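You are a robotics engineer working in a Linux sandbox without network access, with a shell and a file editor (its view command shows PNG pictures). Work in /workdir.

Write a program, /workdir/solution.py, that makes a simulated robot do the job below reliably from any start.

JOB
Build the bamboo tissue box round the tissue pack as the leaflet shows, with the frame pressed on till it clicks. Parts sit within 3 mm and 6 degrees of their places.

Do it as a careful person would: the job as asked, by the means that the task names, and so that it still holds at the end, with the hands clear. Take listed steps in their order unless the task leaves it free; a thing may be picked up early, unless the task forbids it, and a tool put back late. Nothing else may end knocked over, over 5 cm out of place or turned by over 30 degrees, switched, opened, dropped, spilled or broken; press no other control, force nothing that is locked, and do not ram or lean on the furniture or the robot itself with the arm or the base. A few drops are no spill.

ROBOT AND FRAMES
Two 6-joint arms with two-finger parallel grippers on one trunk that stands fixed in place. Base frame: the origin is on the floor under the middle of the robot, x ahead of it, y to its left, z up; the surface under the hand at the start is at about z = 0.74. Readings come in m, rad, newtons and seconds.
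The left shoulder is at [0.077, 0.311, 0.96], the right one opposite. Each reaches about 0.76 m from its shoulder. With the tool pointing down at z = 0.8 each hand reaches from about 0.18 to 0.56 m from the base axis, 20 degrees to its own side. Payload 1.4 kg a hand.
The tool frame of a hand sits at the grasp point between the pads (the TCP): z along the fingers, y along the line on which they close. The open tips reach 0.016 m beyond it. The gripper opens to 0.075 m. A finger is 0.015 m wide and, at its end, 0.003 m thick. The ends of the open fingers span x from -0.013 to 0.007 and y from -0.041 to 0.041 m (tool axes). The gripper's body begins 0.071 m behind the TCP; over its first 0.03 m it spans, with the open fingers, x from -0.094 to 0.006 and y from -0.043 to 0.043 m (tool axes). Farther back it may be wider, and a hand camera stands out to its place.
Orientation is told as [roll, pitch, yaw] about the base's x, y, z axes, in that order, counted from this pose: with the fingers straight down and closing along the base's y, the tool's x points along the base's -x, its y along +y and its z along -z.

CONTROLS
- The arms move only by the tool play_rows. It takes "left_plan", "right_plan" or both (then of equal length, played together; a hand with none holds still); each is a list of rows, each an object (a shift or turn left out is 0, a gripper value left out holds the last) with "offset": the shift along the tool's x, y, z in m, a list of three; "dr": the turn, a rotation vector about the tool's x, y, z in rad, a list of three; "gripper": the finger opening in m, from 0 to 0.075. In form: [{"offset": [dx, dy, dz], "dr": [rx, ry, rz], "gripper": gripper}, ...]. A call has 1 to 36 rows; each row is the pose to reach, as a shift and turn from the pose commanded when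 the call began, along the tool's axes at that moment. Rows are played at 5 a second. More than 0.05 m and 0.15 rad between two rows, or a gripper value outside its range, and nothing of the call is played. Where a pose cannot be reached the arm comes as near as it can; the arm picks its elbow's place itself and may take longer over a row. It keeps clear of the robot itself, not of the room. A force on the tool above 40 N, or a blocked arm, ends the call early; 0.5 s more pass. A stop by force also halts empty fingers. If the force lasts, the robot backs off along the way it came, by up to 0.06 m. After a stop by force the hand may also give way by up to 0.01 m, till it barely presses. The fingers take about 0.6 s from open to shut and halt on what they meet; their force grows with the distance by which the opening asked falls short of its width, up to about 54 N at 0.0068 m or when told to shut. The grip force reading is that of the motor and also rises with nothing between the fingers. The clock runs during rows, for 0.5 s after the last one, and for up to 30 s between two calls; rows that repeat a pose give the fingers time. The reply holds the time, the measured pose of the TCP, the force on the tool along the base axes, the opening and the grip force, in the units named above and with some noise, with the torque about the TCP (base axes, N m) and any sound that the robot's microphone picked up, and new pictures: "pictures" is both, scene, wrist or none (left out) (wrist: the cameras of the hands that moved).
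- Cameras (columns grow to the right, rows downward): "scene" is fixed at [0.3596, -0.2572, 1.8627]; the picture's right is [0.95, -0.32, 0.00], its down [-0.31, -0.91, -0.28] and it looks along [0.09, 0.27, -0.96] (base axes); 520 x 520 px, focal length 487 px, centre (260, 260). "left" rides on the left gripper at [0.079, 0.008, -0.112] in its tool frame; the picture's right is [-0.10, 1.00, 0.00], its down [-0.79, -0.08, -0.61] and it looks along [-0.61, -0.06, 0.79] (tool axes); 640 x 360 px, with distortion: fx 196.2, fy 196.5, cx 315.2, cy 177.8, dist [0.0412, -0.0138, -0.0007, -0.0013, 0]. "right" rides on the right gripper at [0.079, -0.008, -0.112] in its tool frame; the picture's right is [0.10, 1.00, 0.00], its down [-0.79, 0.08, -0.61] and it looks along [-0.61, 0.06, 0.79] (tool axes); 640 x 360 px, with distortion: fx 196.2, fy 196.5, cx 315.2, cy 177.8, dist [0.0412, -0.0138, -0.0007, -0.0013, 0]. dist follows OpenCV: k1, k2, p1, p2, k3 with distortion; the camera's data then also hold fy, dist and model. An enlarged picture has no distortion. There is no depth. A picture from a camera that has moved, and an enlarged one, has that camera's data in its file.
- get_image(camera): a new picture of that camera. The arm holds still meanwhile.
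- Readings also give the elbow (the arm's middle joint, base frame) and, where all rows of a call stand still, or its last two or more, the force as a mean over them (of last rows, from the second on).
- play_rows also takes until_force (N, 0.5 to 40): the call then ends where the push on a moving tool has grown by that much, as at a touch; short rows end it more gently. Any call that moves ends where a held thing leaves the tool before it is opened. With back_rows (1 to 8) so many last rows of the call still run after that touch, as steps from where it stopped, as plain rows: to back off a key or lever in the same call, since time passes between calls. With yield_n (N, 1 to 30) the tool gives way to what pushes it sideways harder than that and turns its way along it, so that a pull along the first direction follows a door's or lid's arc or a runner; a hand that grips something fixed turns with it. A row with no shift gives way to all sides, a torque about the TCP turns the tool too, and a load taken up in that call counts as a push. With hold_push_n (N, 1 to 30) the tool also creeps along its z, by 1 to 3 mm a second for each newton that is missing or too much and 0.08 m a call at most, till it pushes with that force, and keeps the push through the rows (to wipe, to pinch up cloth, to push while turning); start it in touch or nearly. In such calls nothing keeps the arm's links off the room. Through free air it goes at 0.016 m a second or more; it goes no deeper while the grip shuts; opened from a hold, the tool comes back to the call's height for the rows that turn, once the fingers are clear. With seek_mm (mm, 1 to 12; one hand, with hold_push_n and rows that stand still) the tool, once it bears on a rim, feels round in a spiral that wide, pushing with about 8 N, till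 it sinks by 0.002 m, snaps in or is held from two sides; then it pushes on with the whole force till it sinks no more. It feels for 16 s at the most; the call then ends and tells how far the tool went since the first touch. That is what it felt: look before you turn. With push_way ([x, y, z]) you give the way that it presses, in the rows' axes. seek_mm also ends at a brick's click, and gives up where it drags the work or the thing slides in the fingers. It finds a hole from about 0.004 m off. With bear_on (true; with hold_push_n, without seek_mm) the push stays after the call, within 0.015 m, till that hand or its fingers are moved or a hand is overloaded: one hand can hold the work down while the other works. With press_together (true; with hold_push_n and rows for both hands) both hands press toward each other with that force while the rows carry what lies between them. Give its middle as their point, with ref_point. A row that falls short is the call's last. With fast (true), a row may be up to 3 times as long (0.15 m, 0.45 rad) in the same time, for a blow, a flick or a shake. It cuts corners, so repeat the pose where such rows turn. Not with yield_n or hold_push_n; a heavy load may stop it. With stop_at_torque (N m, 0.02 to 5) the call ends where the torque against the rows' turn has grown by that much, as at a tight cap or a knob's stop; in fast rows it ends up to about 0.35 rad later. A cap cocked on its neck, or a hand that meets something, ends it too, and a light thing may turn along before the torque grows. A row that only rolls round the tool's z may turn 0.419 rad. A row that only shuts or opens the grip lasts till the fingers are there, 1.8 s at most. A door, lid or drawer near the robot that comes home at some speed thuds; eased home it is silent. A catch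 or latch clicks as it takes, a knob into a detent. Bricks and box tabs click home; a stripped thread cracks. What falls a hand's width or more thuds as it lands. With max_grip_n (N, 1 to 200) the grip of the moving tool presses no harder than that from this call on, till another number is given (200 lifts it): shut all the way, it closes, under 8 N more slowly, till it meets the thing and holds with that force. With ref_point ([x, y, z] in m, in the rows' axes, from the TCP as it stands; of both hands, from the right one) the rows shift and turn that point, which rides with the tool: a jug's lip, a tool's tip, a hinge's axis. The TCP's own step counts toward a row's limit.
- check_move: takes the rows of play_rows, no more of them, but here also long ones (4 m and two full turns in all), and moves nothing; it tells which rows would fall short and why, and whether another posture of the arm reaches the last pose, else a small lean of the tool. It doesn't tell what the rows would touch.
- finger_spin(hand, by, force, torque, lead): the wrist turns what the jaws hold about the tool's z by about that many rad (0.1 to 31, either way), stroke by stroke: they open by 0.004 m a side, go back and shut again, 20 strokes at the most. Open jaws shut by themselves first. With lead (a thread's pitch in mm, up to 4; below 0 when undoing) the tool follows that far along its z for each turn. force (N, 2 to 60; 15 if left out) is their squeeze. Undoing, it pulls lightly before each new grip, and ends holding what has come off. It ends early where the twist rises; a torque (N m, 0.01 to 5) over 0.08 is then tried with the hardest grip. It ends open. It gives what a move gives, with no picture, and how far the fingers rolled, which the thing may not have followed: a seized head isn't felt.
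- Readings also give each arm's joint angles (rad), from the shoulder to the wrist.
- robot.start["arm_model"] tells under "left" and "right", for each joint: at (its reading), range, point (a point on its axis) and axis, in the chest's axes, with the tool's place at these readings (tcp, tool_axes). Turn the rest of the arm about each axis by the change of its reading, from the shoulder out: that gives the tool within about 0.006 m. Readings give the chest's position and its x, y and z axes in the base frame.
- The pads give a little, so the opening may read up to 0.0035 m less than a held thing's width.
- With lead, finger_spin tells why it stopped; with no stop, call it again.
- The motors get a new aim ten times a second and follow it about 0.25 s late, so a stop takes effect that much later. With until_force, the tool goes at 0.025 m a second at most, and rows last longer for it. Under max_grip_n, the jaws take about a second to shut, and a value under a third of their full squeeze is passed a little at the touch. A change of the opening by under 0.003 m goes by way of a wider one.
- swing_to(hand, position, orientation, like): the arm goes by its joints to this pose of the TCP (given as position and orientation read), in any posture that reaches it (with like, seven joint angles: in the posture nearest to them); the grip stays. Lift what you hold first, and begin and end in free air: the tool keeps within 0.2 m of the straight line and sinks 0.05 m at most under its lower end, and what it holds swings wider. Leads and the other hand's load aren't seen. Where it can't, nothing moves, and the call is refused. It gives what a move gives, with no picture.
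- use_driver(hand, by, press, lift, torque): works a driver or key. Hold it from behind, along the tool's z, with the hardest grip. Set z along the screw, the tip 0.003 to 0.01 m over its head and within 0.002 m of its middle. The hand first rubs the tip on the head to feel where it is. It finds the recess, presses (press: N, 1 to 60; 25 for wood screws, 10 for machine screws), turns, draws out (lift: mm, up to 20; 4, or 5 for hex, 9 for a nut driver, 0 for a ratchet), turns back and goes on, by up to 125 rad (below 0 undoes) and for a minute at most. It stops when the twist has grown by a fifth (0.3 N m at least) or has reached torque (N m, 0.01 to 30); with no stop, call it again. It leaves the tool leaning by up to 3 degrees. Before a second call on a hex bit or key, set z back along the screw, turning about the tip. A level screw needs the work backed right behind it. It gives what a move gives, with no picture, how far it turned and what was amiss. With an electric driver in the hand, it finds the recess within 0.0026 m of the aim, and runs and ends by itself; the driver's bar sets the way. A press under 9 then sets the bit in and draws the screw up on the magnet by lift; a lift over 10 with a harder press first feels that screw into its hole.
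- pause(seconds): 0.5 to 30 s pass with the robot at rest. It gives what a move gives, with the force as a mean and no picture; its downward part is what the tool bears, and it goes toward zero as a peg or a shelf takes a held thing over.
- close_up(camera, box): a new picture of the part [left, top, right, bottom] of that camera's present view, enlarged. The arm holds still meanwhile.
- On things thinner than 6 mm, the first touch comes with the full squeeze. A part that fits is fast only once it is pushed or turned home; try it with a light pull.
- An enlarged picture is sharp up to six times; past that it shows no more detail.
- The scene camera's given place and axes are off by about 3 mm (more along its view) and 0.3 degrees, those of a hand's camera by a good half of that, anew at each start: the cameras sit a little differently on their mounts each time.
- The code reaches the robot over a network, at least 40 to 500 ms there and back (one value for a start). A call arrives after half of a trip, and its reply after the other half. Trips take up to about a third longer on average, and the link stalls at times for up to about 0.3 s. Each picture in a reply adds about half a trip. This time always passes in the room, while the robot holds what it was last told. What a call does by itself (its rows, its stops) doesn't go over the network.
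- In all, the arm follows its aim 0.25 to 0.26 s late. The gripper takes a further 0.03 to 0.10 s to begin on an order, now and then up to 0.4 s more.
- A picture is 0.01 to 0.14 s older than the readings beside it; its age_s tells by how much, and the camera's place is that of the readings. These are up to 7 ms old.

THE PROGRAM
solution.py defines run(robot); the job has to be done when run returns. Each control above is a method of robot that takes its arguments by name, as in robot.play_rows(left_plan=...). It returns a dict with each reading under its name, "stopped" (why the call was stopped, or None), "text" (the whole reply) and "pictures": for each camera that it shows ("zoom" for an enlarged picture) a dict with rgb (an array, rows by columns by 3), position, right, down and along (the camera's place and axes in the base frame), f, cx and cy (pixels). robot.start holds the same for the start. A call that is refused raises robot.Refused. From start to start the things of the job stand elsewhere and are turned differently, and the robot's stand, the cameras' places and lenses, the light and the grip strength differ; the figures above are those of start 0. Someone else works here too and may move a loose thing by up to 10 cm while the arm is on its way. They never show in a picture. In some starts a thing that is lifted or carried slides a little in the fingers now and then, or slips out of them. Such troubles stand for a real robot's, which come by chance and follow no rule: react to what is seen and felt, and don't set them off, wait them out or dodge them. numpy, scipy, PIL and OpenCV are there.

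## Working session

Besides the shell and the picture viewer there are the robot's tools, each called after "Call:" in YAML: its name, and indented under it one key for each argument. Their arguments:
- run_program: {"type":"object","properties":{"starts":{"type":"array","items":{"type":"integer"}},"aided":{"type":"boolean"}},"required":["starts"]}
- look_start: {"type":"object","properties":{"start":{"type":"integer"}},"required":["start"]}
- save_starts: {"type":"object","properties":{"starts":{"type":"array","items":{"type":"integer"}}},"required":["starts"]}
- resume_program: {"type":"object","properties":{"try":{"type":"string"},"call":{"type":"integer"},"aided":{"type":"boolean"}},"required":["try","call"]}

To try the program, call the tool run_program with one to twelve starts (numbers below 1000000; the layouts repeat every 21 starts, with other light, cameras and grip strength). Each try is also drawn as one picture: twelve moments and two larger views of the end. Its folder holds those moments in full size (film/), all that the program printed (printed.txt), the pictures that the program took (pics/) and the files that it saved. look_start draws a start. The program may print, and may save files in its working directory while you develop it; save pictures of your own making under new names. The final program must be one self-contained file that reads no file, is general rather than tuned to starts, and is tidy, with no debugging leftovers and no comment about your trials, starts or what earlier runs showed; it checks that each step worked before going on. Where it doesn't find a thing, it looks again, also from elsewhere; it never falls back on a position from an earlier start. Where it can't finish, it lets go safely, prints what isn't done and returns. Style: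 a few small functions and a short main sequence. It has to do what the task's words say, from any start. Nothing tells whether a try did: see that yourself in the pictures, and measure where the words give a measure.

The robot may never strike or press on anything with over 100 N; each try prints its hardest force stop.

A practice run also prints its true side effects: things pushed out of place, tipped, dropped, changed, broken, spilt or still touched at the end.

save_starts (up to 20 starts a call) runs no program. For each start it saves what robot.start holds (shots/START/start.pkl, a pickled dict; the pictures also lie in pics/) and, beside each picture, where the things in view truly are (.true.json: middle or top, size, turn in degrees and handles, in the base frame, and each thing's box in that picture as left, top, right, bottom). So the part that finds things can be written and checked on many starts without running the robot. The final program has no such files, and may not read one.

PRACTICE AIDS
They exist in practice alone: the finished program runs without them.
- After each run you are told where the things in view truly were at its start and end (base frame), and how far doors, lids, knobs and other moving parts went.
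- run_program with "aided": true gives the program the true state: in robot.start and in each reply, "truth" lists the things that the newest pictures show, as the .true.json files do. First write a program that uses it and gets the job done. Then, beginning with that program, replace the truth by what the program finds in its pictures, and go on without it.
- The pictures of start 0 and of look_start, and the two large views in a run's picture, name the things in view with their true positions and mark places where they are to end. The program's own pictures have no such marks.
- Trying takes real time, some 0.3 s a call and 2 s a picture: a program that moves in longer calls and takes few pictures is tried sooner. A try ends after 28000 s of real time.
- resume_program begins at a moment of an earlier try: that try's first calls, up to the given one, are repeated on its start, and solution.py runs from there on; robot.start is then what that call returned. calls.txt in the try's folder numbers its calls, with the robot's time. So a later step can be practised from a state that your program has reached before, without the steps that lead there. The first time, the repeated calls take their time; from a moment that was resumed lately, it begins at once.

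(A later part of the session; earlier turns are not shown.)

View /tmp/a.jpg

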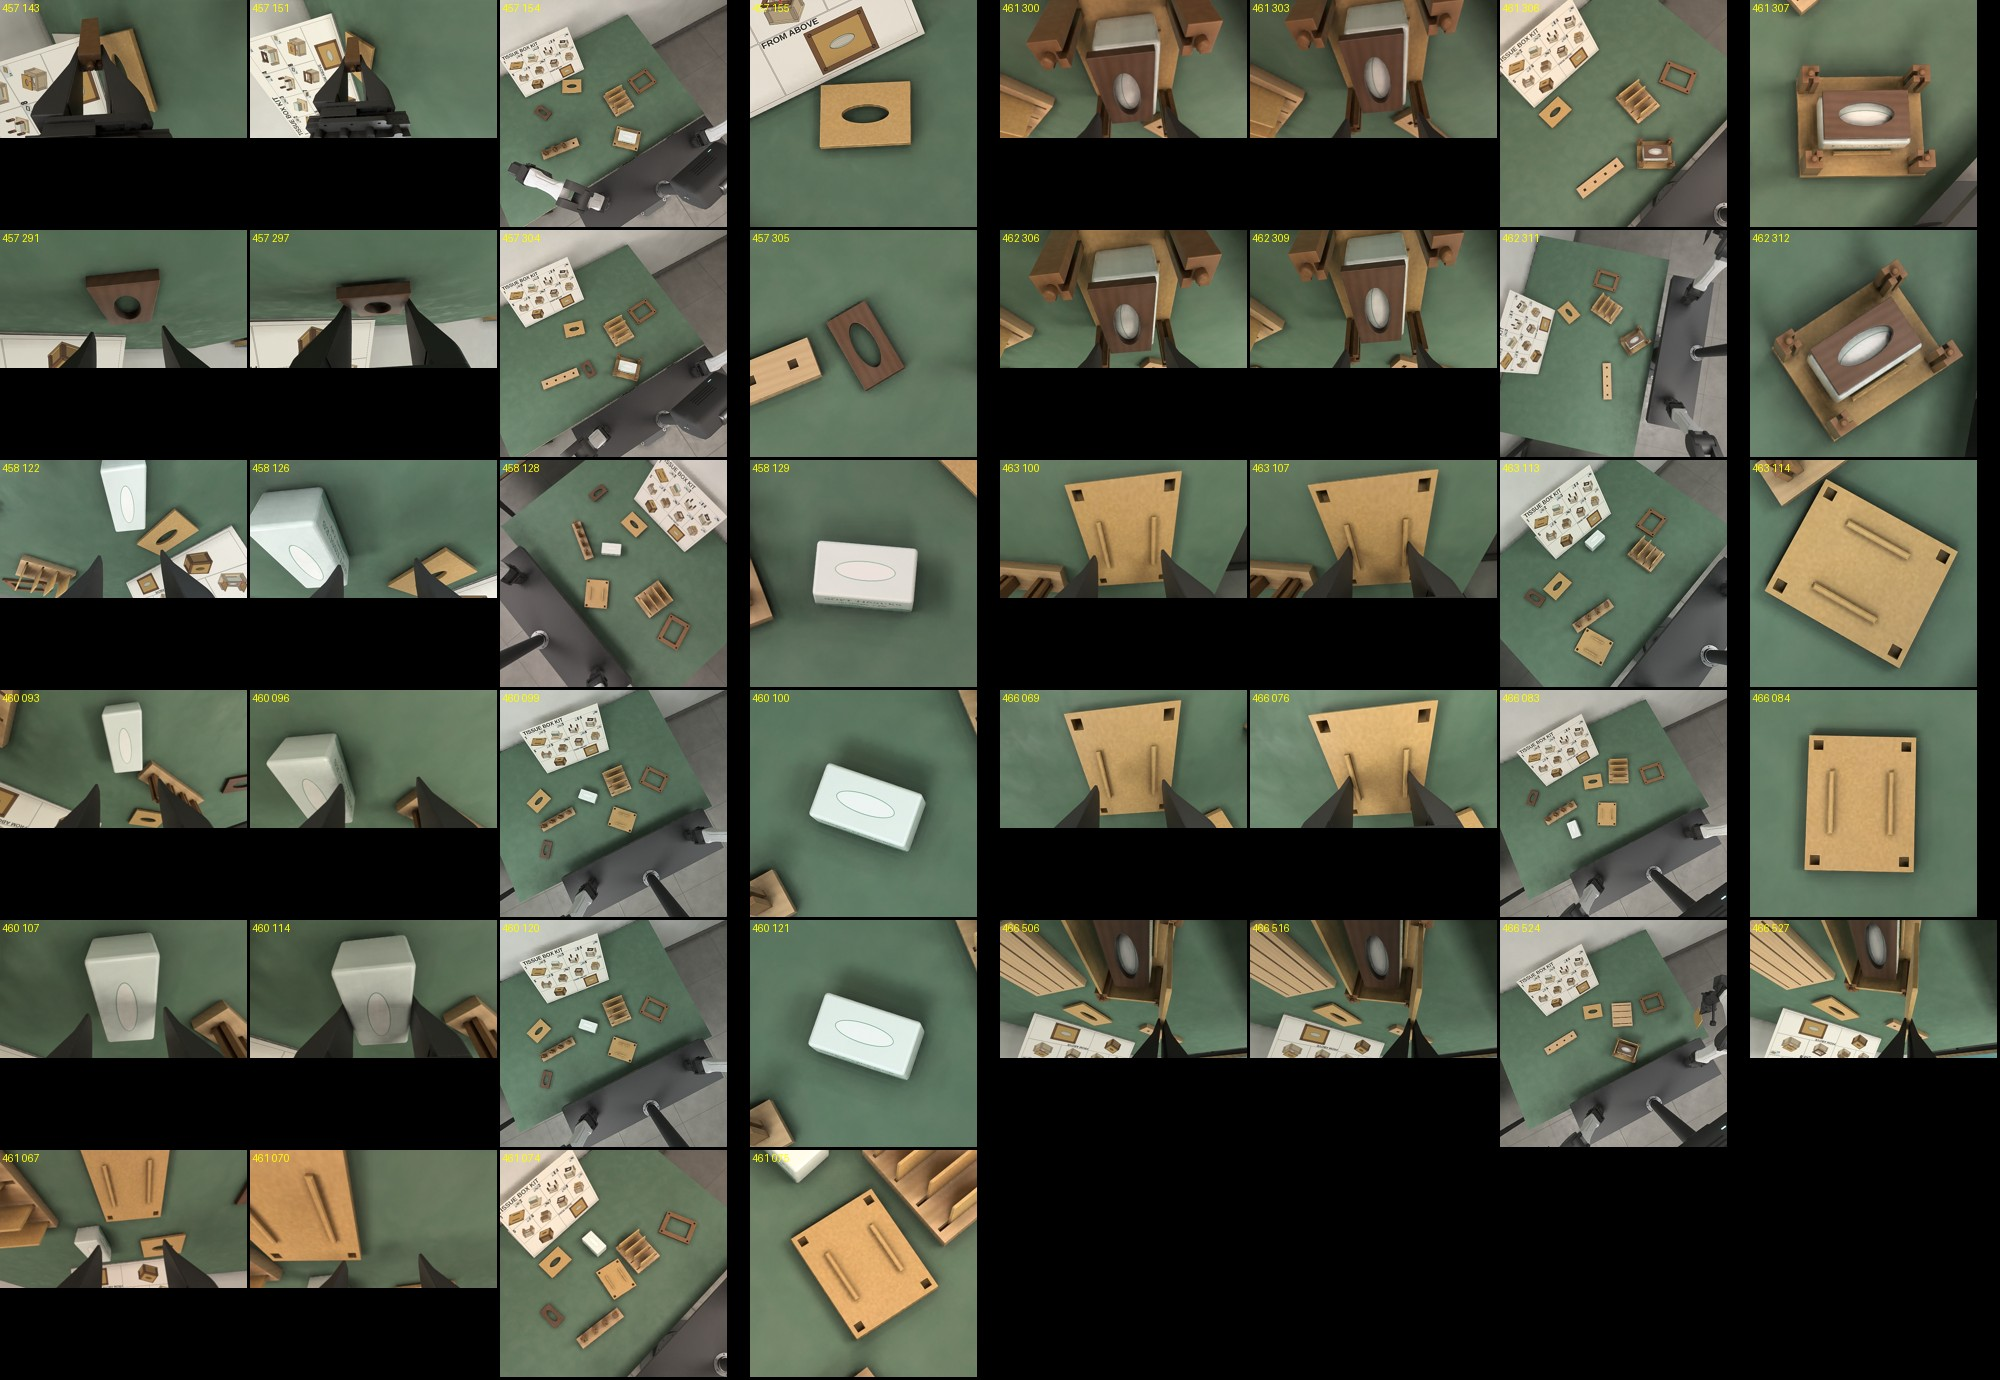

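View /tmp/b.jpg

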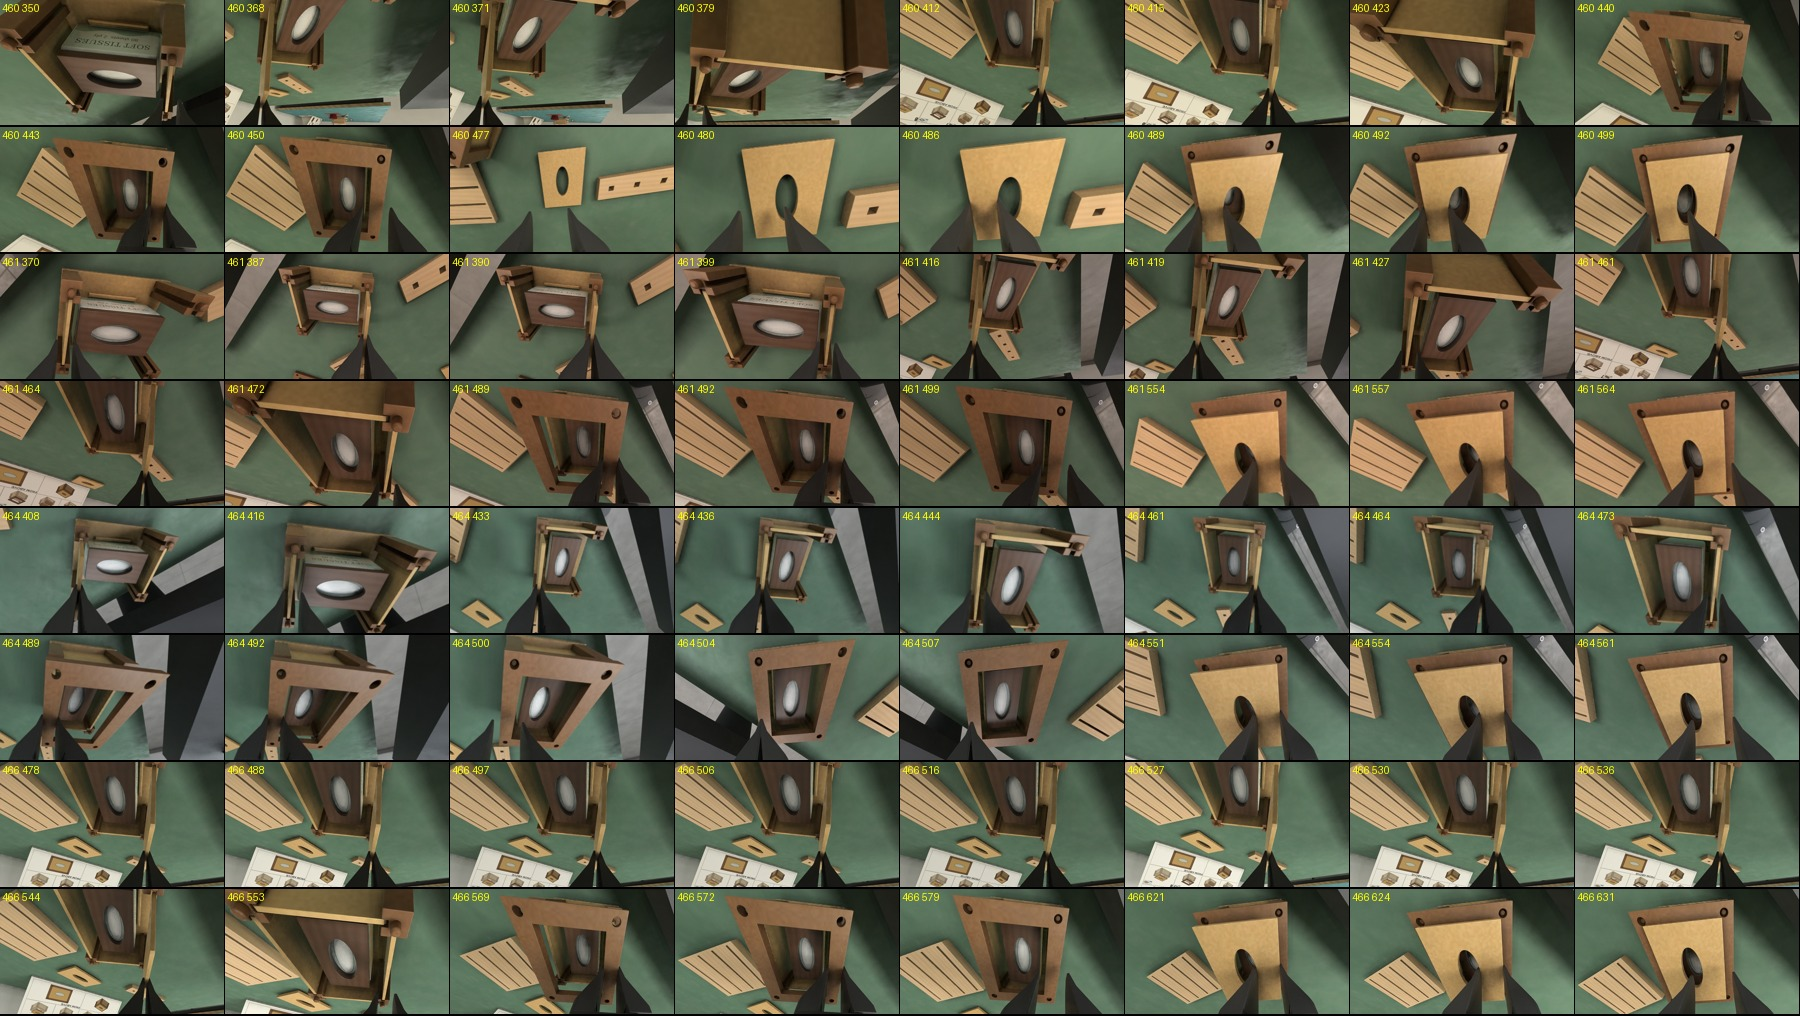

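```bash
cd /workdir && md5sum solution.py dev/solution_053.py && wc -l solution.py && python3 -m py_compile solution.py && echo compiled && grep -nE "open\(|imwrite|imread|pickle|truth|np\.load|np\.save" solution.py | head -20; grep -nE "^(import|from) " solution.py
```

```text
f37c8b043c409623ede8e08d8eee54ef  solution.py
f37c8b043c409623ede8e08d8eee54ef  dev/solution_053.py
2180 solution.py
compiled
7:import contextlib
8:import functools
9:import itertools
10:import math
11:from collections import namedtuple
13:import cv2
14:import numpy as np
15:from numpy.linalg import inv, norm
16:from scipy.spatial import ConvexHull, KDTree
17:from scipy.spatial.transform import Rotation
```

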